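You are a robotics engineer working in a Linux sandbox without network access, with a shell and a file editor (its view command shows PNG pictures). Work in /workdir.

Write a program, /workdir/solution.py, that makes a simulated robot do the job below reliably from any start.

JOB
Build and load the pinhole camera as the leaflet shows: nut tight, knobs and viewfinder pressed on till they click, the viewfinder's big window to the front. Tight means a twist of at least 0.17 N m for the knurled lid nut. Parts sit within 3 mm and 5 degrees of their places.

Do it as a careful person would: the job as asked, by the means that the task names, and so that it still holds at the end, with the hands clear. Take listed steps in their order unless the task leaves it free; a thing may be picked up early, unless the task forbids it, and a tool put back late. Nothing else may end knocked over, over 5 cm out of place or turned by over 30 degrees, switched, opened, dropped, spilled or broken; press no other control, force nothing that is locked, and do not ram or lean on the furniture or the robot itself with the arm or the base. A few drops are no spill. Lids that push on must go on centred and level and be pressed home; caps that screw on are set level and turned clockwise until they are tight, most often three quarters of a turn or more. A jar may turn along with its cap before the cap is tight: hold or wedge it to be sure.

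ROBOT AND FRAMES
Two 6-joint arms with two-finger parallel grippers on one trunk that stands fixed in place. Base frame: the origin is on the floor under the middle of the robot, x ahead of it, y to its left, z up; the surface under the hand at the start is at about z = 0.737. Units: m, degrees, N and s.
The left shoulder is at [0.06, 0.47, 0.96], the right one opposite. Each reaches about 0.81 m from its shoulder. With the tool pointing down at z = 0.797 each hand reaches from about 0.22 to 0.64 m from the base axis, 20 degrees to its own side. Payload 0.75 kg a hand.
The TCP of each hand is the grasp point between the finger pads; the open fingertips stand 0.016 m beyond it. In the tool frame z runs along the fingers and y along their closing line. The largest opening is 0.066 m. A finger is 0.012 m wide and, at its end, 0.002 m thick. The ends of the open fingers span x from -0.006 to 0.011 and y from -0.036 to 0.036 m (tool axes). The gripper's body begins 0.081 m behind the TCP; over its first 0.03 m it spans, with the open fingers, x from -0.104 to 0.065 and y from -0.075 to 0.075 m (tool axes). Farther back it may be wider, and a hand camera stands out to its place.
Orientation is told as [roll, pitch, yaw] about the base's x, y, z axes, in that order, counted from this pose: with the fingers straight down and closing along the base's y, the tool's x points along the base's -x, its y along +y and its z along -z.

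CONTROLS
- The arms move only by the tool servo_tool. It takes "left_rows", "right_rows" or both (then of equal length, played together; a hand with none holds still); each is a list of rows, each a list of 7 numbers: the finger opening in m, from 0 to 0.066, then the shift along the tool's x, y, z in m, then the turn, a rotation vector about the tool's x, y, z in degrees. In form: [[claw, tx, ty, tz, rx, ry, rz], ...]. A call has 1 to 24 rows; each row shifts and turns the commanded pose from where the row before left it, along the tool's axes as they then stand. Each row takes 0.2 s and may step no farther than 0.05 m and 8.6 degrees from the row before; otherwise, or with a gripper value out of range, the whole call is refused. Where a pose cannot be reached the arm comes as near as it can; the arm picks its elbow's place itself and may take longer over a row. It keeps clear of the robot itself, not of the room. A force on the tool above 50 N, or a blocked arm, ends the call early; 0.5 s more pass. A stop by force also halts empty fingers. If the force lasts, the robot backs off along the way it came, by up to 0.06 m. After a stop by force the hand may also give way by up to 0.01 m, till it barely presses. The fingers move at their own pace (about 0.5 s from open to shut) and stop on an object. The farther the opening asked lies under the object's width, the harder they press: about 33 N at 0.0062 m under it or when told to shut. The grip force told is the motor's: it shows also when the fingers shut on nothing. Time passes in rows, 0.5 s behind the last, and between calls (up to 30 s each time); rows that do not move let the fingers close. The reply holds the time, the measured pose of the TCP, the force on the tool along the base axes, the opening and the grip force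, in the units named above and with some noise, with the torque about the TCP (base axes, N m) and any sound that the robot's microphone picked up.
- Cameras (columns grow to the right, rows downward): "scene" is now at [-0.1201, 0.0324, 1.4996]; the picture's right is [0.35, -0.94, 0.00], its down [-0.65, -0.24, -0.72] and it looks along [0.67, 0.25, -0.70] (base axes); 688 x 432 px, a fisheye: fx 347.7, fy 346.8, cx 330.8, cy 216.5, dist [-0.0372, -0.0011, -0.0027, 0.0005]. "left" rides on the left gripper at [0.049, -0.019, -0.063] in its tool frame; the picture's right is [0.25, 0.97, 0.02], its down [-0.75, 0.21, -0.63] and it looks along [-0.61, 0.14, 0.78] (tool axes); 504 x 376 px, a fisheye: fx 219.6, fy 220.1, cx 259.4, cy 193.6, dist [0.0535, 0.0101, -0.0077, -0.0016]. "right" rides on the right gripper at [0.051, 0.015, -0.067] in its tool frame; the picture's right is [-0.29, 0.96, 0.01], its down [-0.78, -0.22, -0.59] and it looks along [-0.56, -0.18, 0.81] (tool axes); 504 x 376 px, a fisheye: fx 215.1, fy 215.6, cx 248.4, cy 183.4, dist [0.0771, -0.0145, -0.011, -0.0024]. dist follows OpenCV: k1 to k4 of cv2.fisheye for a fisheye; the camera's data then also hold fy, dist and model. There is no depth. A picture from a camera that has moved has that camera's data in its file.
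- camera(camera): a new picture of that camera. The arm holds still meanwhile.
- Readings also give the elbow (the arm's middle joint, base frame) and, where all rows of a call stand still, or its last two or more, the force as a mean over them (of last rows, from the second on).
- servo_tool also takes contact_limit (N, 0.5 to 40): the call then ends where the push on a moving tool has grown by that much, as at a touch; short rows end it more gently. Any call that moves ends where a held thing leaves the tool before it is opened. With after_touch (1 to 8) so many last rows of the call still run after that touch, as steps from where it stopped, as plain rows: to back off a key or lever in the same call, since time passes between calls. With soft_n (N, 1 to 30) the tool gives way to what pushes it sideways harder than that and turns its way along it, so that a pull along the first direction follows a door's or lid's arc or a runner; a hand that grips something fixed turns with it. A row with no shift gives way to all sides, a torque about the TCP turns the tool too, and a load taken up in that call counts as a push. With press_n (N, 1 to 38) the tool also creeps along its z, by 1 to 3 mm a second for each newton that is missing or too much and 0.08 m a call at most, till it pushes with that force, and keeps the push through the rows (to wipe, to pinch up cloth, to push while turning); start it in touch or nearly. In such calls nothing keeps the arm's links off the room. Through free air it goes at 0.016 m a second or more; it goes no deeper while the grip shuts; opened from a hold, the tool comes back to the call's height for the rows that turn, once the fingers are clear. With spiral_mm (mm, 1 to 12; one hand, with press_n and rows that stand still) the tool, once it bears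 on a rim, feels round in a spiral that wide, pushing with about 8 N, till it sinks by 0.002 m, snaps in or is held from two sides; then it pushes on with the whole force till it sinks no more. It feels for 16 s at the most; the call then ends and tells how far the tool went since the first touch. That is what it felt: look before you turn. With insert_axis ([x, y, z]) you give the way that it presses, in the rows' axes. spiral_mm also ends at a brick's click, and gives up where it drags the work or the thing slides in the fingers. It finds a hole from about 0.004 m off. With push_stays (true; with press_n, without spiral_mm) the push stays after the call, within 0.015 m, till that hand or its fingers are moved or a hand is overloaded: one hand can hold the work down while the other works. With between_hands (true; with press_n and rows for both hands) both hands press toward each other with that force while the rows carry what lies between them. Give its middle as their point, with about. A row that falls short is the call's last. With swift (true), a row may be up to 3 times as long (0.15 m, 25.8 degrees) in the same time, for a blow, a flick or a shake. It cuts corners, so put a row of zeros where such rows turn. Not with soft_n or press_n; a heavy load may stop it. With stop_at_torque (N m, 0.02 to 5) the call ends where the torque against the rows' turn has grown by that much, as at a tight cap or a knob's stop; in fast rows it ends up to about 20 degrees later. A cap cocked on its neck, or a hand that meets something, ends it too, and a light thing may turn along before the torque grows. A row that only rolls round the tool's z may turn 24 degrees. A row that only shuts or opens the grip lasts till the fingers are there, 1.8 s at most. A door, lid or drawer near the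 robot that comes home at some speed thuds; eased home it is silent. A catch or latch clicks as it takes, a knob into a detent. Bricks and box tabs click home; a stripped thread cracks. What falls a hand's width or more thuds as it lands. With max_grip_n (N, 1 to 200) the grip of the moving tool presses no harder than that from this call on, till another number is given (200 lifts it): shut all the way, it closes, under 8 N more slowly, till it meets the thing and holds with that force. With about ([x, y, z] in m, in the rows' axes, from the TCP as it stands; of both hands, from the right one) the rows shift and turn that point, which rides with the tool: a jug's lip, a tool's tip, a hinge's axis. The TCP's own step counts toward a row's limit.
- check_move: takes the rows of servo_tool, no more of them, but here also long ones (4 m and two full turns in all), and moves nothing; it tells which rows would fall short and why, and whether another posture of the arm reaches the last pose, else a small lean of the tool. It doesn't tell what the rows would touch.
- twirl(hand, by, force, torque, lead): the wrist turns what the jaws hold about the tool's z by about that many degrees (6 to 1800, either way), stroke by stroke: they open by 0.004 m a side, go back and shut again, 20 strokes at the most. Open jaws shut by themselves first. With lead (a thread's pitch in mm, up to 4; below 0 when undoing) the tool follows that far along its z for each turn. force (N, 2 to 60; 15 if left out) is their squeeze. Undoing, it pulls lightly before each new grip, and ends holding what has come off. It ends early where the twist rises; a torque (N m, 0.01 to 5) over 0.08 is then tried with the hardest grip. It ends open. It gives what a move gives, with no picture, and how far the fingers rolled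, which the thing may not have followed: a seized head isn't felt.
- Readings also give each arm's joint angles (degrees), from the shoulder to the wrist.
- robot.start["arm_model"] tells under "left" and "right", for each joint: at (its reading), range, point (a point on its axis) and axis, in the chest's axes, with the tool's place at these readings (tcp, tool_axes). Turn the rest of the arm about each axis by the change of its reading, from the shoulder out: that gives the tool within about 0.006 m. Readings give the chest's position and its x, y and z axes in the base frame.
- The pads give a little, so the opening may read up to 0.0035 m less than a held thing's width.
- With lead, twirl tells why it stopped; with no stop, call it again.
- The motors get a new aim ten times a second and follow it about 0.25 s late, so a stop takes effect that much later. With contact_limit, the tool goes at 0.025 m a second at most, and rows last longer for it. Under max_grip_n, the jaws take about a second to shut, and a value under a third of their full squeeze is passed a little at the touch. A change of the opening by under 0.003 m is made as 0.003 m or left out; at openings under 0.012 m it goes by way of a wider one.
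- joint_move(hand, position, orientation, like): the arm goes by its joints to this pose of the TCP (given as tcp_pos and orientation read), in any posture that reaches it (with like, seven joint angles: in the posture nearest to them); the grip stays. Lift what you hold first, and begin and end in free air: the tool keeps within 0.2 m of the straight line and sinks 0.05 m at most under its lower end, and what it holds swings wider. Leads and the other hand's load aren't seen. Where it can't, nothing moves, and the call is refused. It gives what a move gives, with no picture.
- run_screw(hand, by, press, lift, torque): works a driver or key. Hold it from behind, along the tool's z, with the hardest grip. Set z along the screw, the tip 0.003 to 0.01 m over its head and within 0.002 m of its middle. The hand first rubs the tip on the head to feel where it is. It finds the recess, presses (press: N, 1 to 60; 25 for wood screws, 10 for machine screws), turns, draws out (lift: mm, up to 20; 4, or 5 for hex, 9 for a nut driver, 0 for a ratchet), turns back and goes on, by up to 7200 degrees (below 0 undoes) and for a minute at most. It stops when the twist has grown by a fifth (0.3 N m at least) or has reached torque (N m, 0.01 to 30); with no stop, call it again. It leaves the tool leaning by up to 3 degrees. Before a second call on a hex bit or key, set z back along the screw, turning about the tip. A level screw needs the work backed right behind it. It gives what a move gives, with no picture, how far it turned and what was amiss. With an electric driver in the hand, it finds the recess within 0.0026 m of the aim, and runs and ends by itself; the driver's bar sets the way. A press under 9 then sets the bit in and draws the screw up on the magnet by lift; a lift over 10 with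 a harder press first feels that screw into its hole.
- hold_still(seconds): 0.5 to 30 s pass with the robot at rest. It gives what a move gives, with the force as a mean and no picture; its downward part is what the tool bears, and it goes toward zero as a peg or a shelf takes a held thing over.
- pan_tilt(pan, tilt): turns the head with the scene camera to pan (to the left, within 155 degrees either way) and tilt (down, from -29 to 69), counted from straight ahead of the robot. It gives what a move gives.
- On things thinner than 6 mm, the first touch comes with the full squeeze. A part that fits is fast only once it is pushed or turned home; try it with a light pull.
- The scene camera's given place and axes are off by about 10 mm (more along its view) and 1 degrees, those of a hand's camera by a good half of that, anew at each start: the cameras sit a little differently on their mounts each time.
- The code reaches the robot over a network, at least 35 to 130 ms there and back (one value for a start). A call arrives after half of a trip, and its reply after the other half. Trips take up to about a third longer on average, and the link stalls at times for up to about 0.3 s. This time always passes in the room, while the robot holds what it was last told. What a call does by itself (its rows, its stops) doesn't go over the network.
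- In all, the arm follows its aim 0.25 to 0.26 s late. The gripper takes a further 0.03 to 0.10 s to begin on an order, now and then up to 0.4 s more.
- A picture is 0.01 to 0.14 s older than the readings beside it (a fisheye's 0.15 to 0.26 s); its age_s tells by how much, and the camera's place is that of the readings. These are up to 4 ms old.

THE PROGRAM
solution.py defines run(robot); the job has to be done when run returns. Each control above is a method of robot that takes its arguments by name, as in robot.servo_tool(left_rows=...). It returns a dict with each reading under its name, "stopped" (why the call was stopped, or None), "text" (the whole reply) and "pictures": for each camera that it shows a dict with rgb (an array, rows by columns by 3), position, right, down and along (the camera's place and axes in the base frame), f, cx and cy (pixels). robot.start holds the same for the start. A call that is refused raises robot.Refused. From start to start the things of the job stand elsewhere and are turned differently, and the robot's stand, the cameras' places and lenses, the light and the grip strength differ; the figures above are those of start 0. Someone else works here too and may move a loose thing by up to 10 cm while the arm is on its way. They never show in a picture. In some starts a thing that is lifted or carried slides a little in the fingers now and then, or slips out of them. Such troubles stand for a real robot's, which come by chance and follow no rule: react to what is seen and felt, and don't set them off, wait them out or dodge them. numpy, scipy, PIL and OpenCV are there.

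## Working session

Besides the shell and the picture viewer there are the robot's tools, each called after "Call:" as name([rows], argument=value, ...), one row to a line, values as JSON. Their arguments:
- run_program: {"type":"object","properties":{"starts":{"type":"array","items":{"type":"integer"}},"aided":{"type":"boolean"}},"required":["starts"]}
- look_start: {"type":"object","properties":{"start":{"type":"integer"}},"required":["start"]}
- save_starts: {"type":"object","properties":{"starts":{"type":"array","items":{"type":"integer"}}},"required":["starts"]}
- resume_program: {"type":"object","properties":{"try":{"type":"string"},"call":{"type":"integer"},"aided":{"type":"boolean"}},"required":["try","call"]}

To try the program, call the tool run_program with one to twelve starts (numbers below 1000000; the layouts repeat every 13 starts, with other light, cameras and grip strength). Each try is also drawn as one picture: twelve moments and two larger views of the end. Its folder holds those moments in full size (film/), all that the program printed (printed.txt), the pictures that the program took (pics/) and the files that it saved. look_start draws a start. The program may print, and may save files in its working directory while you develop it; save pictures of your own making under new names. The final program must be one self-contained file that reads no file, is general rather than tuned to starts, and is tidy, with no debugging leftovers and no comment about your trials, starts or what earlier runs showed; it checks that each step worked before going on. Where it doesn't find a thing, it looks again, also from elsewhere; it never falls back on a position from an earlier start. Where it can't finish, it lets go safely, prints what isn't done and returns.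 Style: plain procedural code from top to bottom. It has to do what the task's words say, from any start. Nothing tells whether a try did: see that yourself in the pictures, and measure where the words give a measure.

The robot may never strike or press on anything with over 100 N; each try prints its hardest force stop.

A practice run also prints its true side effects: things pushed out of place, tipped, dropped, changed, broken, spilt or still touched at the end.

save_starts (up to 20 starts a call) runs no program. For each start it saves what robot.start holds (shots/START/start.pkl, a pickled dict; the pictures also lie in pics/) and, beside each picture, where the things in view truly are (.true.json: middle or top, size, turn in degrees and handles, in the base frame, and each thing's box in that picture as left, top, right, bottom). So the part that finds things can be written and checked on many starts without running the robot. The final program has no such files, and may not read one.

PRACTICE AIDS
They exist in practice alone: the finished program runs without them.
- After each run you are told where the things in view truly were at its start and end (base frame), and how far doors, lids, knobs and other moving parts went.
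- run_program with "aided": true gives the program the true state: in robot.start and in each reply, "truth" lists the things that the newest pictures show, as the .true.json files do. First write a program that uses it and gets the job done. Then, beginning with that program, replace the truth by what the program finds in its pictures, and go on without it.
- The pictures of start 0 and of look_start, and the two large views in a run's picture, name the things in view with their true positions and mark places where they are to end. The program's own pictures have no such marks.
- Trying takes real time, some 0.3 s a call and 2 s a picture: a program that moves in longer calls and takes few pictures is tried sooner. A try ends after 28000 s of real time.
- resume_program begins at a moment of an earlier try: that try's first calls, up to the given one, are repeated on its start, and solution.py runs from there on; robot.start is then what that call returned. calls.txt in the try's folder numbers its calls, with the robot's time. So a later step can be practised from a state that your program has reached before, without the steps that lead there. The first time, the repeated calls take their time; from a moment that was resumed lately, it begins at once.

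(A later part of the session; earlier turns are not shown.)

```bash
cd /workdir && cat src/gg_survey.py
```

```text
# ---------------------------------------------------------------- searching the table

FIRST_LOOKS = ((0, 60, 0.26), (60, 60, 0.22), (30, 40, 0.23), (-60, 45, 0.22), (120, 65, 0.2), (-120, 65, 0.2))   # side, slope, distance
CLOSE_LOOKS = ((0, 70, 0.19), (100, 70, 0.16), (-100, 70, 0.16), (-10, 30, 0.2), (70, 30, 0.17))
SWEEP = ((0.48, 0.34), (0.7, 0.38), (0.66, 0.12), (0.46, 0.08))


def missing(job):
    held = [job[hand]["holds"] for hand in HANDS]
    return [name for name in RESTS if name not in (*job["places"], *job["fitted"], *held)]


def unexplained(job, views, height=8 * MM):
    """Spots where all views show something that is not known yet, as (point, size) pairs, the likeliest first."""
    grid = np.mgrid[0.24:0.86:0.003, -0.58:0.58:0.003]
    points = np.dstack([*grid, np.full(grid[0].shape, job["table"] + height)])
    looks, finds = 0, 0
    for view in views:
        pixels = project(view, points)
        known = np.isfinite(cast_all(view, surroundings(job, None), pixels.reshape(-1, 2))[0]).reshape(grid[0].shape)
        in_sight = ndimage.binary_erosion((sample(view["free"], pixels) > 0.99) & ~known, iterations=3, border_value=1)
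        in_sight &= unit(view["pose"][:3, 3] - points)[..., 2] > 0.55
        thing, sharp = (sample(layer, pixels) > 0.5 for layer in standing_out(view))
        coloured = np.abs(tones(sample(view["image"], pixels))[..., 1:]).sum(2) > 0.2
        outlined = ndimage.binary_closing(sharp & in_sight, iterations=4)
        looks, finds = looks + in_sight, finds + (ndimage.binary_dilation(outlined | thing & coloured) & in_sight)
    blobs, count = ndimage.label(ndimage.binary_opening(finds > 0.72 * looks))
    spots = []
    for blob in (blobs == number for number in range(1, count + 1)):
        if blob.sum() >= 14:
            weight = blob.sum() * min(1, looks[blob].mean() / 3) * (1 if blob[:-1, 1:-1].sum() == blob.sum() else 0.005)
            middle = points[blob][ndimage.gaussian_filter(blob * 1.0, 8, mode="constant")[blob].argmax()]
            spots.append((weight, middle, 0.003 * np.sqrt(blob.sum())))
    return [spot[1:] for spot in sorted(spots, key=lambda spot: -spot[0])]


def body_from_afar(job, view):
    """The likeliest pose of the body anywhere on the table, by its colours and its outline. None if nothing is like it."""
    fits = [(0.0, None)]
    for spot in np.mgrid[0.36:0.7:0.15, -0.375:0.4:0.15].reshape(2, -1).T:
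        for area, pose in colour_matches(job, view, "body", UPRIGHT, spot, 0.08)[:3]:
            if area > 0.002 and in_work_area(apply(pose, job["shapes"]["body"]["edge_points"])).all():
                found = fit_edges([view], job["shapes"]["body"], pose, freedom(pose, (10, 10, 10), (1, 1, 8)), reaches=(5, 3, 2))
                fits.append((area * found["share"] ** 2, pose))
    note("body from afar", sorted(round(fit[0] * 1e4) for fit in fits)[::-1])
    return max(fits, key=lambda fit: fit[0])[1]


def spot_body(job, pan):
    """Place the leaflet and the body roughly, from the head's camera. Gives whether something like the body shows."""
    take_reading(job, job["robot"].pan_tilt(pan=pan, tilt=45))
    job.update(places={}, sightings=[], overview=snap(job, "scene"))
    find_leaflet(job, [job["overview"]])
    body = body_from_afar(job, job["overview"])
    if body is not None:
        job["places"]["body"] = body
    return body is not None


def seek_body(job, view):
    """The best fit of the body to a view whose camera may still be some way off its believed place."""
    body, shape = job["places"]["body"], job["shapes"]["body"]
    starts = [body] + [pose for _, pose in colour_matches(job, view, "body", UPRIGHT, body[:3, 3], 0.11)[:3]]
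    best = {"share": 0.0}
    for attempt in range(24):
        start = shift(job["dice"].normal(size=3) * 8 * MM * (attempt >= 4)) @ starts[attempt % 4]
        for pose in (start, spun(start, np.pi)):
            found = fit_edges([view], shape, pose, np.diag([0.02] * 3 + [0.1] * 3), reaches=(24, 16, 10, 5, 3, 2)[2 * (attempt == 0):])
            best = max(best, found, key=lambda fit: fit["share"] * (fit.get("count", 0) > 120))
        if best["share"] > 0.72:
            break
    return best


def study_body(job, looks):
    """Look at the body from several sides with each hand, and calibrate by that. Gives whether all sightings agree."""
    job["stand"] += 1
    views, misfit = [], np.inf
    for hand in nearest_first(job["places"]["body"][:3, 3]):
        make_way(job, hand)
        for side, slope, distance in looks:
            point = apply(job["places"]["body"], 0.055 * Z)
            view = look_at(job, hand, point, distance, slope * DEG, heading(point - SHOULDER[hand]) + side * DEG, ("body",), 0.03)
            found = seek_body(job, view) if view else {"share": 0}
            if found["share"] > 0.55:
                note_body(job, view, found)
                misfit = calibrate(job)
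                views = [{**v, "pose": tool_pose(job, v["camera"], v["q"]) @ job[v["camera"]]["mount"]} for v in views + [view]]
                if missing(job):
                    find_leaflet(job, [job["overview"], *views])
            note("  body", hand, found["share"], misfit, job["scale"], job["table"] / MM, job["places"]["body"][:2, 3] / MM, heading(job["places"]["body"][:, 0]) / DEG)
    if misfit < 2.5 and all(sum(view["camera"] == hand for view in views) >= 3 for hand in HANDS):
        return True
    job["sightings"] = [sighting for sighting in job["sightings"] if sighting["stand"] != job["stand"]]
    return False


def look_near(job, point, distance, slope, axis=None, ignore=()):
    """Look at a point with the nearer hand, or else the other; if an axis (a heading) is given, along it from either end."""
    for hand in nearest_first(point):
        outward = heading(point - SHOULDER[hand])
        make_way(job, hand)
        view = look_at(job, hand, point, distance, slope, None if axis is None else outward + wrap(2 * (axis - outward)) / 2, ignore, 0.012)
        if view:
            return view
    return None


def see_into(job, holder):
    """Find which of the missing parts stand in a holder."""
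    names = [name for name in NESTS[holder][0] if name in missing(job)]
    pose = job["places"][holder]
    side = job["dice"].choice((-30, 30)) * DEG
    view = names and look_near(job, apply(pose, 0.03 * Z), 0.19, 58 * DEG, heading(pose[:, 1]) + side, (holder, *NESTS[holder][0]))
    if view and update_holder(job, [view], holder):
        fill_nests(job, view, holder, names)
    elif view:
        forget(job, holder)


def fill_nests(job, view, holder, names):
    """Match parts to the free nests of a holder, by how their outlines and colours fit a view."""
    nests = [job["places"][holder] @ shift(np.array(nest) * job["scale"] * MM) for nest in NESTS[holder][1]]
    nests = [nest for nest in nests if clearance(job, np.append(apply(nest, 0.012 * Z), 0)[None], (holder,)) > 0.012]
    scores, poses = np.zeros((len(names), len(nests))), {}
    for row, column in np.ndindex(scores.shape):
        for way in range(1 + (names[row] == "shutter")):
            pose = nests[column] @ turn(Z * np.pi * way)
            found = fit_resting(job, [view], names[row], pose, 1.0)
            score = found["share"] + found["area"] / (1500 * MM ** 2)
            if score > max(0.55, scores[row, column]):
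                scores[row, column], poses[row, column] = score, pose
    note("  nests", holder, names, scores.ravel() * 100)
    for row, column in zip(*linear_sum_assignment(scores, maximize=True)):
        if scores[row, column]:
            job["places"][names[row]] = poses[row, column]


def facing_evidence(job, view, name, pose):
    """From -1 to 1: how well the face that a view shows of the shutter or the viewfinder agrees with a pose.

    The shutter has a light boss on its front; the viewfinder has a dark eyehole on its back, and an even window on its front."""
    eye = apply(inv(pose), view["pose"][:3, 3])
    x, z = (np.mgrid[-8:8.1:0.5, 40:60:0.5] if name == "shutter" else np.mgrid[-5.5:5.6:0.5, 10.5:17.6:0.5]).reshape(2, -1)
    face = np.column_stack([x, 0 * x + np.sign(eye[1]) * (2 if name == "shutter" else 13), z]) * job["scale"] * MM
    pixels = project(view, apply(pose, face))
    fingers = ndimage.map_coordinates(view["fingers"], pixels.T[::-1], order=0, cval=np.inf)
    nearest = np.minimum(cast_all(view, surroundings(job, name), pixels)[0], fingers)
    if sample(view["free"], pixels).min() < 0.5 or np.any(nearest < np.linalg.norm(face - eye, axis=1) - 0.01):
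        return 0.0
    tone = tones(sample(cv2.GaussianBlur(view["image"], (0, 0), 0.8), pixels))
    squareness = min(1, 2 * abs(unit(eye - face.mean(0))[1])) ** 2
    if name == "shutter":
        return squareness * (eye[1] < 0) * np.clip((np.median(tone[:, 1]) - np.percentile(tone[:, 1], 3) - 0.22) / 0.12, -1, 1)
    return squareness * np.sign(eye[1]) / 2 * np.clip((np.percentile(tone[:, 0], 65) - np.percentile(tone[:, 0], 3) - 0.38) / 0.2, -1, 1)


def ways_round(job, name, pose):
    """The poses in which the shutter or the viewfinder would have about the same outline as in one pose, which comes first."""
    return [turned_over(job, name, pose, axis) for axis in (0 * X, Z, X, Y)[:4 if name == "shutter" and not holder_of(job, name) else 2]]


def check_way_round(job, name):
    """Look at the front or back of a part whose outline is the same both ways, and turn its known pose round if need be."""
    pose = job["places"][name]
    evidence = np.array([20 * part_skin(job, name, way)[:, 2].min() for way in ways_round(job, name, pose)])
    for side, slope in job["dice"].uniform(-4, 4, (4, 2)) + ((10, 35), (-20, 45), (25, 25), (-5, 50)):
        view = look_near(job, apply(pose, job["shapes"][name]["high"] * 0.7 * Z), 0.15, slope * DEG, heading(pose[:, 1]) + side * DEG, (name,))
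        found = view and refit(job, [view], name, pose, freedom(pose, (4, 4, 0.5), (0.1, 0.1, 1)))
        if found and found["share"] < SEEN and np.ptp(evidence) < 0.2:
            return forget(job, name)
        if found and found["share"] > SEEN:
            evidence += [facing_evidence(job, view, name, way) for way in ways_round(job, name, found["pose"])]
        note("  way round", name, evidence - evidence.min())
        if np.sum(evidence > evidence.max() - 1.3) == 1:
            break
    job["places"][name] = ways_round(job, name, pose)[evidence.argmax()]
    if np.ptp(evidence) > 0.8 or len(evidence) > 2:         # a shutter that lies on its boss is checked again in the hand
        job["either_way"].remove(name)


def holder_of(job, name):
    """The holder that a part stands in, or None."""
    for holder, (names, _) in NESTS.items():
        if name in names and name in job["places"] and holder in job["places"]:
            if distance_to(job["shapes"][holder], job["places"][holder], job["places"][name][None, :3, 3])[0] < 0:
                return holder
    return None


def forget(job, name):
    """Take a thing that is no longer where it was as missing, along with the holder it stood in and all else in that."""
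    holder = name if name in NESTS else holder_of(job, name)
    note("  forget", name, holder)
    job["forgotten"].append(name)
    for other in [name, holder] + [other for other in job["places"] if holder and holder_of(job, other) == holder]:
        if other in job["places"]:
            job["last_seen"][other] = job["places"].pop(other)[:3, 3]


def identify(job, spot, size, axis):
    """Look closely at a spot and place the missing thing that lies there. Gives its name or None, and the views taken.

    Unless it is surely seen standing on the table, a look from another side is added: it may have fallen and lean on something."""
    names, spread = missing(job), 0.02 + 0.3 * size
    view = look_near(job, spot, 0.17 + 0.5 * size, 60 * DEG, axis)
    views, found = [view], view and recognise(job, view, names, spot, spread)
    plain = found and (found["name"] not in SEATS or found["name"] not in SLIDES and found["share"] > SURE)
    if view and not plain and len(names) <= 3:
        views.append(look_near(job, spot, 0.17 + 0.3 * size, 50 * DEG, heading(spot - view["pose"][:3, 3]) + np.pi / 2))
        if views[1]:
            resting = [fit for fit in (found, recognise(job, views[1], names, spot, spread)) if fit]
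            parts = [name for name in names if name in SEATS and not (found and name == found["name"] == "finder")]
            found = recognise_fallen(job, views, parts, spot, spread, resting)
    note(" spot", spot / MM, size / MM, len(views), found and (found["name"], round(found["share"], 2), round(found["area"] * 1e6), round(float(found["pose"][2, 2]), 1)))
    if found:
        other_end_up = found["name"] in ("mask", "plate", "nut", *REELS) and found["pose"][2, 2] < 0
        job["places"][found["name"]] = turned_over(job, found["name"], found["pose"], X * other_end_up)
    return found and found["name"], [view for view in views if view]


def tops(job):
    """The tops of the things that a part may have fallen on, as (point, size) pairs."""
    return [(apply(job["places"][name], height * MM * Z), 2 * job["shapes"][name]["high"][:2].max())
            for name, height in (("slide holder", 24), ("knob holder", 26), ("lid", 16), ("body", 88)) if name in job["places"]]


def remoteness(job, spot):
    """From 0 to 1.5: how far a spot lies from where the missing things were last."""
    return min(float(np.clip(length((spot - job["last_seen"].get(name, spot))[:2]) / 0.2 - 0.6, 0, 1.5)) for name in missing(job))


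def survey(job):
    """Sweep the table with both hands' cameras, then take a close look at whatever is not known yet."""
    sought, views, tried = missing(job), [], []
    for hand in HANDS:
        rise(job, hand, max(0.0, job["table"] + 0.12 - tool_pose(job, hand)[2, 3]))
    job["unknown_height"] = UNKNOWN_HEIGHT
    for hand in sorted(HANDS, key=lambda hand: -np.abs(job[hand]["q"] - PARKED).max()):
        make_way(job, hand)
        for x, y in SWEEP + job["dice"].uniform(-0.02, 0.02, (len(SWEEP), 2)):
            views.append(look_at(job, hand, np.array([x, -SIDE[hand] * y, job["table"]]), 0.33, 62 * DEG, SIDE[hand] * 10 * DEG, ("body",), 0.03))
    views = [view for view in views if view]
    find_leaflet(job, [job["overview"], *views])
    for holder in set(NESTS) & set(job["places"]):
        see_into(job, holder)
    while missing(job) and len(tried) < 2 * len(sought) + 7:
        spots = unexplained(job, views)[:len(sought) + 4] + tops(job) * (len(sought) <= 3)
        spots = [(sum(length(spot - other) < 0.02 for other in tried), spot, size) for spot, size in spots]
        visits, spot, size = min(spots, key=lambda option: option[0] + remoteness(job, option[1]), default=(3, None, 0))
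        if visits > 2:
            break
        name, close_views = identify(job, spot, size, job["dice"].uniform(0, np.pi) if visits else None)
        if name in NESTS:
            see_into(job, name)
        views += close_views
        tried += [] if name in job["places"] else [spot]
    job["unknown_height"] = 0.0
    job["either_way"] |= {"shutter", "finder"} & set(sought)
    job["not_found"] = len(missing(job))
    note("survey", missing(job), against_truth(job))
```

```bash
cd /workdir && cat src/g_find.py
```

```text
# ---------------------------------------------------------------- recognising things in pictures

UPRIGHT, UPSIDE_DOWN = np.eye(4), turn(X * np.pi)
ON_FRONT, ON_BACK, ON_LEFT, ON_RIGHT = (turn(axis * np.pi / 2) for axis in (X, -X, Y, -Y))
RESTS = {       # how each thing may lie on the table, the likeliest way first
    "body": [UPRIGHT, ON_BACK, ON_FRONT], "slide holder": [UPRIGHT], "knob holder": [UPRIGHT], "lid": [UPRIGHT],
    "film": [UPRIGHT, ON_FRONT], "spool": [UPRIGHT, ON_FRONT], "nut": [UPRIGHT, ON_FRONT],
    "knob": [UPSIDE_DOWN, ON_FRONT, turn(X * 64 * DEG)], "second knob": [UPSIDE_DOWN, ON_FRONT, turn(X * 64 * DEG)],
    "finder": [UPRIGHT, ON_LEFT, ON_RIGHT, UPSIDE_DOWN, ON_FRONT, ON_BACK],
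    "mask": [ON_BACK], "plate": [ON_BACK], "shutter": [ON_BACK, turn(X * 84.5 * DEG)],
}
ROUND = ("film", "spool", "nut", "knob", "second knob")
SLIDES = ("mask", "plate", "shutter")
REELS = ("film", "spool")
KNOBS = ("knob", "second knob")
NESTS = {       # what each holder may hold, and where (mm)
    "slide holder": (SLIDES, [(0, -44, 4), (0, 0, 4), (0, 44, 4)]), "knob holder": (KNOBS, [(-22.3, 0, 4), (22.3, 0, 4)]),
}
LEAFLET_INK = [(-0.17, 0.685, 0.29, 0.025, 0.45), (-0.34, 0.065, 0.1, 0.035, 0.3), (-0.06, 0.12, 0.11, 0.07, 0.6), (0.3, 0.12, 0.165, 0.06, 0.5)]
LEAFLET_INK += [(-0.355 + 0.24 * (k % 4), 0.515 - 0.215 * (k // 4), 0.09, 0.055, ink)   # middle and half size in widths, darkness
                for k, ink in enumerate((0.7, 0.4, 0.4, 0.4, 0.4, 0.4, 0.25, 0.3))]
LEAFLET_LEAN = turn(-X * 30 * DEG)


def find_leaflet(job, views):
    """Place the leaflet, which the arms must keep off, by the pattern of its pictures."""
    u, v = np.mgrid[-0.48:0.49:0.04, 0.015:0.72:0.04].reshape(2, -1)
    ink = sum(dark * np.clip(0.5 + np.minimum(a - np.abs(u - x), b - np.abs(v - y)) / 0.04, 0, 1) for x, y, a, b, dark in LEAFLET_INK)
    board = apply(LEAFLET_LEAN, np.column_stack([u, 0 * u, v]))
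    darkness = []
    for view in views:
        light = cv2.GaussianBlur(view["image"].min(2), (0, 0), 2.5) + 0.05
        darkness.append(1 - light / cv2.blur(ndimage.maximum_filter(light, 35), (35, 35)))

    def likeness(guesses):
        x, y, yaw, width = guesses.T[..., None]
        flat = x + 1j * y + np.exp(1j * yaw) * width * (board[:, 0] + 1j * board[:, 1])
        points = np.stack([flat.real, flat.imag, job["table"] + width * board[:, 2]], -1)
        total = 0
        for view, dark in zip(views, darkness):
            pixels = project(view, points)
            seen = np.minimum(sample(dark, pixels), 0.6) - ink.mean()
            total += np.sum(sample(view["free"], pixels) * seen * (ink - ink.mean()), 1) * (0.3 if view["camera"] == "scene" else 1)
        return total

    spread = np.array([0.015, 0.015, 5 * DEG, 0.015])
    guesses = job["dice"].uniform((0.6, -0.3, -130 * DEG, 0.37), (0.95, 0.3, -50 * DEG, 0.47), (8000, 4))
    if "leaflet" in job["places"]:
        guesses = job["leaflet"] + job["dice"].normal(size=(800, 4)) * spread
    for shrink in (1, 0.6, 0.35, 0.2, 0.1):
        best = guesses[np.argsort(-likeness(guesses))[:int(40 * shrink)]]
        guesses = np.repeat(best, 25, 0) + job["dice"].normal(size=(25 * len(best), 4)) * spread * shrink
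    job["leaflet"] = x, y, yaw, _ = best[0]
    job["places"]["leaflet"] = shift(x, y, job["table"]) @ turn(Z * yaw) @ LEAFLET_LEAN
    set_scale(job, job["scale"])


def tones(colours):
    """Brightness and two colour ratios, as logarithms."""
    logs = np.log(np.maximum(colours, 0) + 0.06)
    return np.stack([logs.mean(-1), logs[..., 0] - logs[..., 1], logs[..., 1] - logs[..., 2]], -1)


def standing_out(view):
    """For each pixel, from 0 to 1: how surely it is other than the bare table, and how sharp an edge runs through it."""
    if "stands_out" not in view:
        tone = tones(cv2.GaussianBlur(view["image"], (0, 0), 1.0))
        bare = (view["free"] > 0) & (np.abs(tone) < (0.7, 0.08, 0.08)).all(2)
        for _ in range(3):
            sums = cv2.GaussianBlur(np.dstack([tone * bare[..., None], bare]).astype(np.float32), (0, 0), 16)
            ground = sums[..., :3] / (sums[..., 3:] + 1e-4)
            differs = np.linalg.norm((tone - ground) / (0.2, 0.08, 0.08), axis=2)
            bare &= tone[..., 0] > ground[..., 0] - 0.08
        slope = np.hypot(*np.gradient(tone[..., 0] - cv2.GaussianBlur(tone[..., 0], (0, 0), 3)))
        sharp = slope / max(3.5 * np.median(slope[bare]), 0.01) - 1
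        view["stands_out"] = np.clip([1.25 * (differs - 0.6), 2 * sharp], 0, 1).astype(np.float32)
    return view["stands_out"]


def filled_in(image, radius):
    """An image with its dark patches of up to a radius (in pixels) filled."""
    return cv2.morphologyEx(image, cv2.MORPH_CLOSE, cv2.getStructuringElement(cv2.MORPH_ELLIPSE, (int(radius) * 2 + 1,) * 2))


def patch_gains(job, view, name, point, cell, count):
    """For a square of a view round a point: its rays, and per paint how much better it explains them than what is known."""
    eye = view["pose"][:3, 3]
    across = unit(np.cross(point - eye, view["pose"][:3, 1]))
    steps = np.arange(-count, count + 1)[:, None] * cell
    points = point + steps * across + steps[:, None] * unit(np.cross(point - eye, across))
    pixels = project(view, points)
    alike = np.exp(-0.5 * np.sum(((tones(sample(view["image"], pixels)) - tones(COLOURS)[:, None, None]) / TONE_SPREADS[:, None, None]) ** 2, -1))
    light = sample(view["image"], pixels).mean(2) + 0.02
    alike[BLACK] = np.maximum(alike[BLACK], light < 0.16)
    thing, sharp = (sample(layer, pixels) for layer in standing_out(view))
    gains = thing * (1.1 + alike) - 1
    gains[CHROME] = filled_in(sharp, 0.008 / cell) * 1.4 * alike[CHROME] - 0.6                  # chrome shows by its edges
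    gains[BLACK] = np.minimum(gains[BLACK], 2.6 - 3.3 * light / filled_in(light, 0.02 / cell))   # a wide shade is not black
    depth, paint, _ = (a.reshape(thing.shape) for a in cast_all(view, surroundings(job, name), pixels.reshape(-1, 2)))
    gains = np.where(np.isfinite(depth), alike - np.take_along_axis(alike, paint[None], 0) - 0.2, gains)
    in_sight = sample(view["free"], pixels) * (depth > length(point - eye) - 0.01)
    return unit(points - eye), (gains * in_sight * cell ** 2).astype(np.float32)


def colour_fit(job, views, name, pose):
    """The area (m2) of the pictures that a thing at a pose explains by its colours, less the area that speaks against it."""
    shape, total = job["shapes"][name], 0.0
    for view in views:
        ways, gains = patch_gains(job, view, name, apply(pose, shape["middle"]), shape["radius"] / 45, 45)
        paint = cast(shape, apply(inv(pose), view["pose"][:3, 3]), ways.reshape(-1, 3) @ pose[:3, :3])[1].reshape(1, 91, 91)
        total += float(np.sum(np.take_along_axis(gains, paint, 0) * (paint >= 0)))
    return total


def colour_matches(job, view, name, rest, spot, spread):
    """For each heading, the place near a spot where a thing that rests one way best explains a view, as (area, pose), best first."""
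    shape, eye = job["shapes"][name], view["pose"][:3, 3]
    rest = rest @ shift(-shape["middle"])
    point = np.append(spot[:2], job["table"] - apply(rest, shape["edge_points"])[:, 2].min() + shape["low"][2])
    spare = int(spread / shape["radius"] * 18) + 1
    ways, gains = patch_gains(job, view, name, point, shape["radius"] / 18, 18 + spare)
    matches = []
    for yaw in range(0, 360, 360 if name in ROUND and abs(rest[2, 2]) > 0.9 else 12):
        pose = shift(point) @ turn(Z * yaw * DEG) @ rest
        paint = cast(shape, apply(inv(pose), eye), ways[spare:-spare, spare:-spare].reshape(-1, 3) @ pose[:3, :3])[1].reshape(37, 37)
        areas = sum(cv2.matchTemplate(gains[k], (paint == k).astype(np.float32), cv2.TM_CCORR) for k in {0, *paint[paint >= 0]})
        row, column = np.unravel_index(areas.argmax(), areas.shape)
        way = ways[row + 18, column + 18]
        matches.append((float(areas.max()), shift(eye + way * (point[2] - eye[2]) / way[2] - point) @ pose))
    return sorted(matches, key=lambda match: -match[0])


def spun(pose, angle):
    """A pose turned about the upright through its origin."""
    return moved(pose, np.append(0 * X, angle * Z))


def fit_resting(job, views, name, pose, spread=4):
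    """Fit the outline of a thing that rests at about a pose. Adds the area that its colours explain."""
    tilt = 1.5 if name in SLIDES else 0.1
    found = refit(job, views, name, pose, freedom(pose, (spread, spread, 0.3), (tilt, tilt, 2 * spread)), 0.65, 3)
    return {**found, "area": colour_fit(job, views, name, found["pose"]) / len(views)}


def merit(found):
    return max(found["area"], 0.0) * found["share"] * (found["share"] > SEEN)


def is_possible(job, name, pose):
    """Whether a thing at a pose would keep out of the table and the other things."""
    skin = part_skin(job, name, pose)
    return min(skin[:, 2].min() - job["table"], clearance(job, skin, (name, "leaflet"))) > -6 * MM


def recognise(job, view, names, spot, spread):
    """Which of some things lies near a spot in a view, and at what pose. None if no one's outline is there."""
    matches = []
    for name in names:
        for rank, rest in enumerate(RESTS[name]):
            area, pose = colour_matches(job, view, name, rest, spot, spread)[0]
            matches.append((area, 0.7 if rank or name in SLIDES else 1.0, name, rest, pose))
    most, best = 80 * MM ** 2, None
    for area, odds, name, rest, pose in sorted(matches, key=lambda match: -match[0] * match[1])[:10]:
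        if area * odds > most:
            closer = colour_matches(job, view, name, rest, apply(pose, job["shapes"][name]["middle"]), 8 * MM)
            for _, pose in closer[:20 if name == "finder" else 5]:
                found = fit_resting(job, [view], name, pose)
                if odds * merit(found) > most and is_possible(job, name, found["pose"]):
                    most, best = odds * merit(found), {**found, "name": name}
    return best


def surface_points(shape):
    """Points spread evenly over a shape's faces (counted from its middle), their outward directions and their paints."""
    grid, found = np.mgrid[-1:1:90j, -1:1:90j].reshape(2, -1).T * shape["radius"], []
    for out in np.vstack([np.eye(3), -np.eye(3)]):
        ways = unit(grid @ np.array([np.roll(out, 1), np.roll(out, 2)]) - 10 * out)
        depth, paint = cast(shape, shape["middle"] + 10 * out, ways)
        found.append(np.column_stack([10 * out + ways * depth[:, None], 0 * ways + out, paint])[paint >= 0])
    found = np.random.default_rng(0).permutation(np.vstack(found))[:300]
    return found[:, :3], found[:, 3:6], found[:, 6].astype(int)


def turned_over(job, name, pose, axis):
    """A thing's pose after half a turn about one of its own axes through its middle."""
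    middle = job["shapes"][name]["middle"] * (1, 0, 1) if name != "lid" else job["scale"] * LID / 2 * MM * Z
    return pose @ shift(middle) @ turn(axis * np.pi) @ shift(-middle)


def likely_poses(job, views, name, spot, spread):
    """Poses near a spot, at any tilt and height, at which a thing best explains the colours of several views."""
    shape, dice = job["shapes"][name], job["dice"]
    points, normals, paints = surface_points(shape)
    cell = (spread + shape["radius"] + 0.02) / 100
    patches = [(view["pose"][:3, 3], *patch_gains(job, view, name, spot, cell, 100)) for view in views]
    places, turns, broods = spot + dice.uniform((-1, -1, -0.3), (1, 1, 0.7), (8000, 3)) * spread, Rotation.random(8000, dice), 8000
    for blur, keep in zip(shape["radius"] * np.geomspace(0.2, 0.015, 16), np.geomspace(150, 8, 16).astype(int)):
        axes = turns.as_matrix().transpose(0, 2, 1)
        spots, facings, scores = points @ axes, normals @ axes, 0
        places[:, 2] = np.maximum(places[:, 2], job["table"] - 2 * MM - spots[..., 2].min(1))
        for eye, ways, gains in patches:
            seen = (spots + places[:, None] - eye) @ unit([ways[-1, 100] - ways[0, 100], ways[100, -1] - ways[100, 0], ways[100, 100]]).T
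            cells = np.clip(seen[..., :2] / seen[..., 2:] * length(spot - eye) / cell + 100.5, 0, 200).astype(int)
            soft = ndimage.gaussian_filter(ndimage.maximum_filter(gains, (1, *[int(blur / cell) + 1] * 2)), (0, blur / cell / 2, blur / cell / 2))
            scores += np.sum(soft[paints, cells[..., 0], cells[..., 1]] * np.maximum(facings @ unit(eye - places)[..., None], 0)[..., 0], 1)
        best = np.arange(broods) * (len(scores) // broods) + scores.reshape(broods, -1).argmax(1)
        best = best[np.argsort(-scores[best])[:keep]]
        poses = [frame(*axes[k], places[k]) @ shift(-shape["middle"]) for k in best]
        steps = dice.normal(size=(20 * keep, 6)) * blur * (np.arange(20 * keep) % 20 > 0)[:, None]
        places, broods = places[best.repeat(20)] + steps[:, :3], keep
        turns = Rotation.from_rotvec(1.5 * steps[:, 3:] / shape["radius"]) * turns[best.repeat(20)]
    return poses


def recognise_fallen(job, views, names, spot, spread, resting):
    """Which of some things shows near a spot in several views, however it lies or leans, and at what pose. None if none does.

    The best of some resting poses that single views gave is kept unless another pose fits clearly better."""
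    fits = [(1.2, fit["name"], fit_resting(job, views, fit["name"], fit["pose"])) for fit in resting]
    for name in names:
        for pose in likely_poses(job, views, name, spot, spread):
            for start in (turned_over(job, name, pose, axis) for axis in (0 * X, X, Y, Z)[:4 if name in ("shutter", "lid") else 1]):
                found = refit(job, views, name, start, freedom(start, (3, 3, 3), (6, 6, 6), job["shapes"][name]["middle"]), 0.65, 2)
                if found["share"] > SURE and is_possible(job, name, found["pose"]):
                    fits.append((1.0, name, {**found, "area": colour_fit(job, views, name, found["pose"]) / len(views)}))
    fits = [(odds * merit(found) * found["share"], {**found, "name": name}) for odds, name, found in fits if merit(found) > 60 * MM ** 2]
    return max(fits, key=lambda fit: fit[0], default=(0, None))[1]
```

```bash
cd /workdir && cat src/m_main.py src/ii_over.py src/h_grasp.py
```

```text
# ---------------------------------------------------------------- the job

def choose_work_spot(job):
    """Where to build the camera: between the arms, and off the holders, which have to stay where they are."""
    holders = np.vstack([np.zeros((1, 4))] + [part_skin(job, name, job["places"][name]) for name in NESTS if name in job["places"]])
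    for x, y in sorted(np.mgrid[0:0.13:0.02, -0.1:0.11:0.02].reshape(2, -1).T, key=length):
        job["work_spot"] = shift(0.33 + x, y, job["table"]) @ turn(Z * -75 * DEG)
        if not at_work_spot(job, holders):
            break


def body_is_at(job, pose):
    off = gap(job["places"]["body"], pose)
    return length(off[:2]) < 0.02 and length(off[3:]) < 8 * DEG


def body_goals(job):
    """Where to take the body, best first: to the work spot, near it, or if it has fallen over, with its stud toward an arm."""
    body, spot = job["places"]["body"], job["work_spot"]
    goals = [shift(ahead * X) @ spun(spot, yaw * DEG) for ahead in (0, 0.06, 0.12) for yaw in (0, 45, -45, 180, 135, -135, 90, -90)]
    for hand in () if is_upright(job, "body") else HANDS:
        lying = spun(body, heading(SHOULDER[hand] - spot[:3, 3]) - heading(body[:, 2]))
        goals.append(shift((spot[:3, 3] - apply(lying, job["shapes"]["body"]["middle"])) * (1, 1, 0)) @ lying)
    return [goal for goal in goals if not body_is_at(job, goal) and not crowded(job, "body", goal)]


def bring_body(job):
    """Clear the work spot and stand the body on it, turning it in stages if need be. Gives whether it is there."""
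    empty = [hand for hand in HANDS if not job[hand]["holds"]]
    for attempt in range(16):
        for hand in empty:
            free_hand(job, hand)
        if "body" in missing(job) or attempt and len(missing(job)) > job["not_found"]:
            survey(job)
        if "body" not in job["places"]:
            continue
        choose_work_spot(job)
        in_the_way = [name for name, pose in job["places"].items() if name in SEATS and at_work_spot(job, part_skin(job, name, pose))]
        plans = [(name, plan) for name in in_the_way for plan in [plan_grasp(job, name)] if plan]
        note("bring body", in_the_way, gap(job["places"]["body"], job["work_spot"]) / UNITS)
        if plans:
            move_part(job, *plans[0], plans[0][1]["hand"])
        elif body_is_at(job, job["work_spot"]):
            return True
        else:
            move_body(job, body_goals(job))
    return False


def has_body(job):
    """Whether the body is where it is believed to be, or can be found and brought back."""
    return "body" in job["places"] or bring_body(job)


def get_ready(job):
    """Calibrate on the body, find all parts and bring the body between the arms."""
    for hand in HANDS:
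        park(job, hand)
    if not any(spot_body(job, pan) and study_body(job, FIRST_LOOKS) for pan in (0, 12, -12)):
        return False
    survey(job)
    return any(bring_body(job) and study_body(job, CLOSE_LOOKS) for _ in range(3)) and bring_body(job)


def is_upright(job, name):
    up = job["places"][name][2, 2]
    return (abs(up) if name == "nut" else up) > 0.9


def suits(job, hand, name):
    """Whether a part's seat lies about as near to one arm as to the other, or nearer."""
    seat = apply(job["places"]["body"], np.array(SEATS[name][0]) * job["scale"] * MM)
    return length(seat - SHOULDER[hand]) < length(seat - SHOULDER[OTHER[hand]]) + 0.03


def bring_nearer(job, name):
    """Stand a part where it is easier to take or to see, or rake it that way."""
    plan = not holder_of(job, name) and plan_grasp(job, name)
    if plan:
        fitter = plan["hand"] if is_upright(job, name) else OTHER[plan["hand"]]
        return move_part(job, name, plan, plan["hand"] if suits(job, fitter, name) else OTHER[plan["hand"]])
    if not holder_of(job, name) and distance_to(job["shapes"]["body"], job["places"]["body"], job["places"][name][None, :3, 3])[0] > 0:
        rake(job, name)
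    return forget(job, name)


def fetch(job, name):
    """Take the next step toward holding a part in a grip that suits its seat."""
    if name in job["either_way"]:
        check_way_round(job, name)
        return name in job["either_way"] and name in job["places"] and bring_nearer(job, name)
    plan = plan_grasp(job, name, lambda hand, grasp: seating_cost(job, hand, name, grasp))
    if not plan and (holder_of(job, name) or not is_upright(job, name)):
        takes = {hand: top_grasps(job, OTHER[hand], name) for hand in HANDS}
        plan = plan_grasp(job, name, lambda hand, grasp: 0 if plan_meeting(job, hand, name, grasp, takes[hand])[0] < np.inf else np.inf)
    note("fetch", name, plan and (plan["hand"], round(float(plan["cost"]), 2), round(lean_of(job["places"][name] @ plan["pose"]) / DEG)))
    return pick(job, name, plan) if plan else bring_nearer(job, name)


def assign_knobs(job):
    """The knobs are alike: give one that must be passed across, to turn it over, the seat on the taking hand's side."""
    if all(name in job["places"] for name in KNOBS):
        lying = [name for name in KNOBS if not is_upright(job, name)]
        if len(lying) == 1 and suits(job, nearest_first(job["places"][lying[0]][:3, 3])[0], lying[0]):
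            job["places"].update(zip(KNOBS, [job["places"][name] for name in KNOBS[::-1]]))


def seat_part(job, hand):
    """Bring the held part home, or to the other hand if this grip doesn't suit. Gives whether it is home."""
    name = job[hand]["holds"]
    _, seat, drop = best_seating(job, hand, name, grasp_of(job, hand), 5 * DEG)
    note("seat", name, hand, seat is not None, drop)
    if seat is None:
        if not hand_over(job, hand):
            free_hand(job, hand)
        return False
    if not enter(job, hand, seat):
        return False
    park(job, OTHER[hand])
    if name in DROPPED_IN:
        return drop_in(job, hand, seat, drop)
    return press_on(job, hand, seat) if name in PRESSED_ON else lay_on(job, hand, seat)


def fit_part(job, name):
    """Find a part, take it and fit it, going back a step where one fails. Gives whether it is fitted."""
    assign_knobs(job)
    for _ in range(16):
        if not has_body(job):
            break
        for hand in HANDS:
            if job[hand]["holds"] and not still_holds(job, hand):
                free_hand(job, hand)
        holding = [hand for hand in HANDS if job[hand]["holds"] == name]
        if not holding and name not in job["places"]:
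            survey(job)
        elif not holding:
            fetch(job, name)
        elif seat_part(job, holding[0]):
            job["fitted"].append(name)
            set_scale(job, job["scale"])
            update_place(job, [snap(job, holding[0])], "body")
            note("FITTED", name, rel_truth(job, name))
            return True
    return False


def run(robot):
    job = new_job(robot)
    to_do = [f"fit the {name}" for name in SEATS]
    to_do.insert(to_do.index("fit the nut") + 1, "tighten the nut")
    try:
        for name in SEATS if get_ready(job) else ():
            if not fit_part(job, name):
                break
            to_do.remove(f"fit the {name}")
            if name == "nut":
                if not any(has_body(job) and tighten_nut(job, attempt) for attempt in range(4)):
                    break
                to_do.remove("tighten the nut")
    except robot.Refused as refusal:
        print("The robot refused a move:", refusal)
    for hand in HANDS:
        free_hand(job, hand)
        lay_down(job, hand)
    for hand in HANDS * 2:
        park(job, hand)
    print("Not done: " + ", ".join(to_do) + "." if to_do else "The camera is built and loaded.")
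# ---------------------------------------------------------------- passing a part from hand to hand, to turn it over

MEETINGS = [(x, height, side, lean, spin) for x in (0.36, 0.44) for height in (0.2, 0.27) for side in (60, 90, 120)
            for lean in (30, 50, 70, 90) for spin in range(0, 360, 45)]           # poses of the taking hand


def top_grasps(job, hand, name):
    """The grasps from about straight above with which a hand can seat a part, the most upright ones only."""
    for lean in (0, 7.5 * DEG, 15 * DEG):
        takes = [take for take in all_grasps(job, name) if abs(lean_of(take["pose"]) - lean) < 0.1 * DEG]
        takes = [take for take in takes if fits_round(job, hand, name, take) and seating_cost(job, hand, name, take) < np.inf]
        if takes:
            break
    return takes


def plan_meeting(job, hand, name, grasp, takes):
    """With which of some grasps the other hand can best take over a part so held: cost, the part's pose, that grasp."""
    taker = OTHER[hand]
    giver = carried(grasp["pose"], hand_skin(job, hand, grasp["width"] + 2 * MM))
    takes = [(min(0.012, balls_apart(giver, carried(take["pose"], hand_skin(job, taker, take["width"] + 2 * MM)))), take) for take in takes]
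    takes = [(room, take) for room, take in takes if room > 2.5 * MM]
    best = (np.inf, None, None)
    for x, height, side, lean, spin in MEETINGS if takes else ():
        tool = shift(x, 0, job["table"] + height) @ tool_axes(SIDE[taker] * side * DEG, lean * DEG, spin * DEG)
        own = posture_cost(job, taker, tool, 0) + posture_cost(job, taker, tool @ shift(-0.05 * Z), 0)
        for room, take in takes if own < best[0] else ():
            pose = tool @ inv(take["pose"])
            cost = own + 2 * posture_cost(job, hand, pose @ grasp["pose"], 0) + 100 * (0.012 - room)
            if cost < best[0] and hand_room(job, hand, pose @ grasp["pose"], OPEN, name) > 0.02:
                best = (cost, pose, take)
    return best


def hand_over(job, hand):
    """Pass the held part to the other hand, in a grip that suits its seat. Gives whether that hand has it.

    A shutter whose boss now shows at another place than was thought stays in its hand, to be passed anew; that counts as well."""
    arm, taker, name = job[hand], OTHER[hand], job[hand]["holds"]
    _, pose, take = plan_meeting(job, hand, name, grasp_of(job, hand), top_grasps(job, taker, name))
    if pose is None or not make_way(job, hand) or not travel(job, hand, angles_for(job, hand, pose @ inv(arm["held"]))):
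        return False
    relax(job, hand)
    facing = angles_for(job, taker, tool_pose(job, hand) @ arm["held"] @ take["pose"] @ shift(-0.04 * Z), 5 * DEG)
    views = look_round(job, taker, facing, (250, 165, 80), 4) if name == "shutter" else look_round(job, taker, facing)
    pose = tool_pose(job, hand) @ arm["held"]
    found = views and refit(job, views, name, pose, freedom(pose, (4, 4, 4), (2, 2, 2), job["shapes"][name]["middle"]), 0.7, 20)
    note("  meeting", found and found["share"], found and gap(pose, found["pose"]) / UNITS, arm["q"] / DEG, job[taker]["q"] / DEG)
    if not found or found["share"] < SEEN or not still_holds(job, hand):
        return False
    if name == "shutter":
        ways = ways_round(job, name, found["pose"])
        evidence = [sum(facing_evidence(job, view, name, way) for view in views) for way in ways] + np.array([0.2, 0, 0, 0.1])
        note("  way round in hand", evidence)
        if evidence.argmax():
            arm["held"] = inv(tool_pose(job, hand)) @ ways[evidence.argmax()]
            return True
    goal = found["pose"] @ take["pose"] @ shift(-MM * Z)
    set_claw(job, taker, take["width"] + 0.022)
    taken = reach_to(job, taker, goal @ shift(-0.018 * Z)) and reach_to(job, taker, goal) and close_on(job, taker, name, take, found["pose"])
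    job[taker]["taken_from"] = arm["taken_from"]
    leaving = hand if taken else taker
    job[leaving]["holds"] = None
    set_claw(job, leaving, OPEN)
    glide(job, leaving, tool_pose(job, leaving) @ shift(-0.05 * Z), 0.008)
    return taken
# ---------------------------------------------------------------- choosing how to hold a part

PAD = np.array([3, 0, 15.4]) * MM                # the middle of the fingertips, in tool axes
ALL_ROUND = [(np.cos(a), np.sin(a), 0) for a in np.arange(0, 180, 15) * DEG]
GRIPS = {       # pinched point (mm), closing lines, width (mm), how far the tips reach past it (mm; below 0: by touch), drawback
    "body": [((0, -2.5, 80), ALL_ROUND, 6, 6, 0)] + [((x, 0, 64), [Y], 56, 6, 1.5) for x in (-32, 32)],
    "film": [((0, 0, 59), ALL_ROUND, 25, 6, 0), ((0, 0, 25), ALL_ROUND, 23.5, 6, 1)],
    "spool": [((0, 0, 61), ALL_ROUND, 25, 6, 0), ((0, 0, 25), ALL_ROUND, 13, 6, 1)],
    "mask": [((x, 0, 61), [Y], 3, 4.5, 0.03 * abs(x)) for x in (-28, -14, 0, 14, 28)]
    + [grip for x in (-31.7, 31.7) for grip in (((x, 0, 25), [Y], 3, 4.5, 2), ((x, 0, 25), [X], 6.6, -2, 3))],
    "plate": [((0, 0, 59), [Y], 1.6, 6, 0), ((0, 0, 25), [X], 30, -2.5, 3)] + [((x, 0, 25), [Y], 1.6, 5, 2) for x in (-10, 10)],
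    "shutter": [((0, 0, 63), [Y], 4, 4.5, 0), ((0, 0, 62), [X], 26, 5, 0.5), ((0, 0, 32), [X], 26, -1, 2)]
    + [(point, [Y], 4, 4.5, 2) for point in ((-8, 0, 28), (8, 0, 28), (0, 0, 5))],
    "lid": [((x, 0, 5), [Y], 56, 3, 0.01 * abs(x)) for x in (-60, -28, 28, 60)] + [((-29, 0, 11.5), ALL_ROUND, 6.6, 2, 2)]
    + [((0, y, 4), [Z], 8, 5, 2) for y in (-20, 20)],
    "nut": [((0, 0, 6), ALL_ROUND, 22, 3, 0), ((0, 0, 5.5), [Z], 11, 1, 2)],
    "knob": [((0, 0, 23), ALL_ROUND, 22, 4, 0), ((0, 0, 7), ALL_ROUND, 6.4, 4, 0.2)],
    "finder": [((0, 0, 13), [X], 18, 5, 0), ((0, 0, 13), [Y], 26, 5, 0.1), ((0, 0, 10.5), [Z], 21, 3, 1), ((0, 0, 4), [X], 18, 1, 2)],
}
GRIPS["second knob"] = GRIPS["knob"]
SEATS = {       # in the leaflet's order: place on the body (mm), heights over it at which the part enters (mm), equal ways round
    "mask": ((0, 9.5, 6), [66], 2), "plate": ((0, -21.5, 6), [66], 2), "shutter": ((0, -30.55, 20), [52, 42], 1),
    "film": ((-56.1, 6, 6), [66], 24), "spool": ((56.1, 6, 6), [66], 24), "lid": ((0, 0, TOP), [19, 5.7], 1),
    "nut": ((0, -2.5, TOP + LID), [11], 24), "knob": ((-56.05, 5.9, TOP + LID - 15), [15], 24),
    "second knob": ((56.05, 5.9, TOP + LID - 15), [15], 24), "finder": ((-29, 0, TOP + LID), [6], 1),
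}
INSIDE = ("mask", "plate", "film", "spool")
DROPPED_IN = (*INSIDE, "shutter")               # these slide the last of their way by their own weight
PRESSED_ON = ("knob", "second knob", "finder")
MOST_LEAN = 52 * DEG


def lean_of(pose):
    return angle_between(pose[:3, 2], -Z)


def all_grasps(job, name):
    """Every way to pinch a part: the tool's pose in the part's frame, the width pinched, and a drawback."""
    grasps = []
    for point, closings, width, past, drawback in GRIPS[name]:
        for closing in np.vstack([closings, np.negative(closings)]):
            first = Y if abs(closing[2]) > 0.5 else -Z
            start = frame(np.cross(closing, first), closing, first, np.array(point) * job["scale"] * MM)
            for askew in (0,) if len(closings) > 1 else (0, -5, 5, -10, 10):
                for angle in np.arange(0, 360, 7.5):
                    pose = start @ turn(Y * angle * DEG) @ turn(X * askew * DEG)
                    pose = pose @ shift(past * MM * Z - PAD + 6 * MM * pose[2, 0] * X * (name == "lid"))   # flat: use the lower corner
                    grasps.append({"pose": pose, "pinch": start[:3, 3], "closing": closing, "width": width * job["scale"] * MM,
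                                   "drawback": drawback + 0.12 * abs(askew), "by_touch": past < 0})
    return grasps


def posture_cost(job, hand, pose, rise, slack=0.0):
    """How awkward it is for an arm to work at a pose and up to a height over it (inf if it cannot)."""
    cost = 0.0
    for height in (0, rise):
        q = angles_for(job, hand, shift(height * Z) @ pose, slack)
        if q is None:
            return np.inf
        to_limit = np.minimum(q - LOWEST, HIGHEST - q) / (np.array([10, 10, 20, 30, 25, 20]) * DEG)
        cost = max(cost, 0.6 * np.clip(1 - to_limit, 0, 2).max() + 0.15 * abs(q[3]) + 0.03 * abs(q[5]))
    return cost


def hand_room(job, hand, pose, width, name):
    """The room that a hand at a pose leaves to all but one part; the wider parts of the hand count with a margin."""
    balls = hand_skin(job, hand, width)
    balls[:, 3] += np.clip(0.08 * (PAD[2] - balls[:, 2]), 0, 5 * MM)
    balls = carried(pose, balls)
    return min(clearance(job, balls, (name,)), room_clearance(job, balls[balls[:, 3] > 2 * MM]))


def crowding_cost(room):
    return np.inf if room < 0 else max(0.0, 1 - room / (5 * MM))


def fits_round(job, hand, name, grasp):
    balls = carried(grasp["pose"], hand_skin(job, hand, grasp["width"] + 3 * MM))
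    return (distance_to(job["shapes"][name], np.eye(4), balls[:, :3]) - balls[:, 3]).min() > -2.5 * MM


def pick_options(job, hand, name, pose):
    """The grasps with which a hand can reach a part at a pose, with their costs."""
    options = []
    for grasp in all_grasps(job, name):
        tool = pose @ grasp["pose"]
        if lean_of(tool) < MOST_LEAN:
            options.append((grasp["drawback"] + 1.5 * lean_of(tool) + posture_cost(job, hand, tool, 0.03), grasp))
    return [option for option in options if option[0] < np.inf]


def tips_too_low(job, tool, opening):
    """By how much the fingertips of a tool at a pose would reach into the table."""
    tips = FINGER_TIP + Y * opening / 2
    return max(0.0, job["table"] + MM - apply(tool, np.vstack([tips, tips * (1, -1, 1)]))[:, 2].min())


def pick_opening(job, hand, name, pose, grasp):
    """The opening with which to come down on a part, and the cost of the crowding there."""
    lift = tips_too_low(job, pose @ grasp["pose"], min(OPEN, grasp["width"] + 14 * MM))
    if lift > 3 * MM or not fits_round(job, hand, name, grasp):
        return np.inf, OPEN
    openings = [(extra + 200 * lift, min(OPEN, grasp["width"] + spare * MM)) for extra, spare in ((0, 22), (0.15, 14), (0.5, 8))]
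    return min((extra + crowding_cost(hand_room(job, hand, pose @ grasp["pose"], width, name)), width) for extra, width in openings)


def seat_poses(job, name):
    """The equally good poses of a part in the body's frame."""
    place, _, ways = SEATS[name]
    poses = [shift(np.array(place) * job["scale"] * MM) @ turn(Z * 2 * np.pi * k / ways) for k in range(ways)]
    if name == "nut":
        poses += [pose @ shift(2 * job["shapes"][name]["middle"]) @ turn(X * np.pi) for pose in poses]
    return poses


def best_seating(job, hand, name, grasp, slack=0.0):
    """The cheapest way to bring a part so held to its seat: cost, seat pose in the body's frame, height of release.

    slack (an angle) eases the limits, for a grip that came out a little different from its plan."""
    rise = SEATS[name][1][0] * job["scale"] * MM + 0.012
    options = []
    for seat in seat_poses(job, name):
        tool = job["places"]["body"] @ seat @ grasp["pose"]
        if lean_of(tool) < (20 * DEG if name in ("nut", *PRESSED_ON) else MOST_LEAN) + slack:
            options.append((lean_of(tool) + posture_cost(job, hand, tool, rise, slack), seat, tool))
    best = (np.inf, None, 0.0)
    for cost, seat, tool in sorted(options, key=lambda option: option[0]):
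        for drop in np.array((0, 3, 6, 9, 12, 15, 18, 22, 27, 33) if name in DROPPED_IN else (0, 2)) * MM:
            lowest = shift((drop - 3 * MM * (name in REELS)) * Z) @ tool
            if cost + 25 * drop < best[0] and hand_room(job, hand, lowest, release_opening(grasp["width"]), name) > MM - 0.015 * slack:
                best = (cost + 25 * drop, seat, drop)
    return best


def release_opening(width):
    return max(width + 7 * MM, 0.0125) if width < OPEN - 11 * MM else OPEN


def seating_cost(job, hand, name, grasp):
    return best_seating(job, hand, name, grasp)[0] if grasp["drawback"] < 2 else np.inf


def plan_grasp(job, name, then=lambda hand, grasp: 0.0):
    """The best empty hand, grasp and opening for picking a part up, or None. then(hand, grasp) is the cost of what is to follow."""
    least, plan, pose = np.inf, None, job["places"][name]
    options = [(cost, hand, grasp) for hand in HANDS if not job[hand]["holds"] for cost, grasp in pick_options(job, hand, name, pose)]
    for cost, hand, grasp in sorted(options, key=lambda option: option[0]):
        if cost > least - 0.1:
            break
        crowding, opening = pick_opening(job, hand, name, pose, grasp)
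        cost += crowding + (then(hand, grasp) if cost + crowding < least else 0)
        if cost < least:
            least, plan = cost, {**grasp, "hand": hand, "opening": opening, "cost": cost}
    return plan


def grasp_of(job, hand):
    return {"pose": inv(job[hand]["held"]), "width": job[hand]["held_width"]}
```

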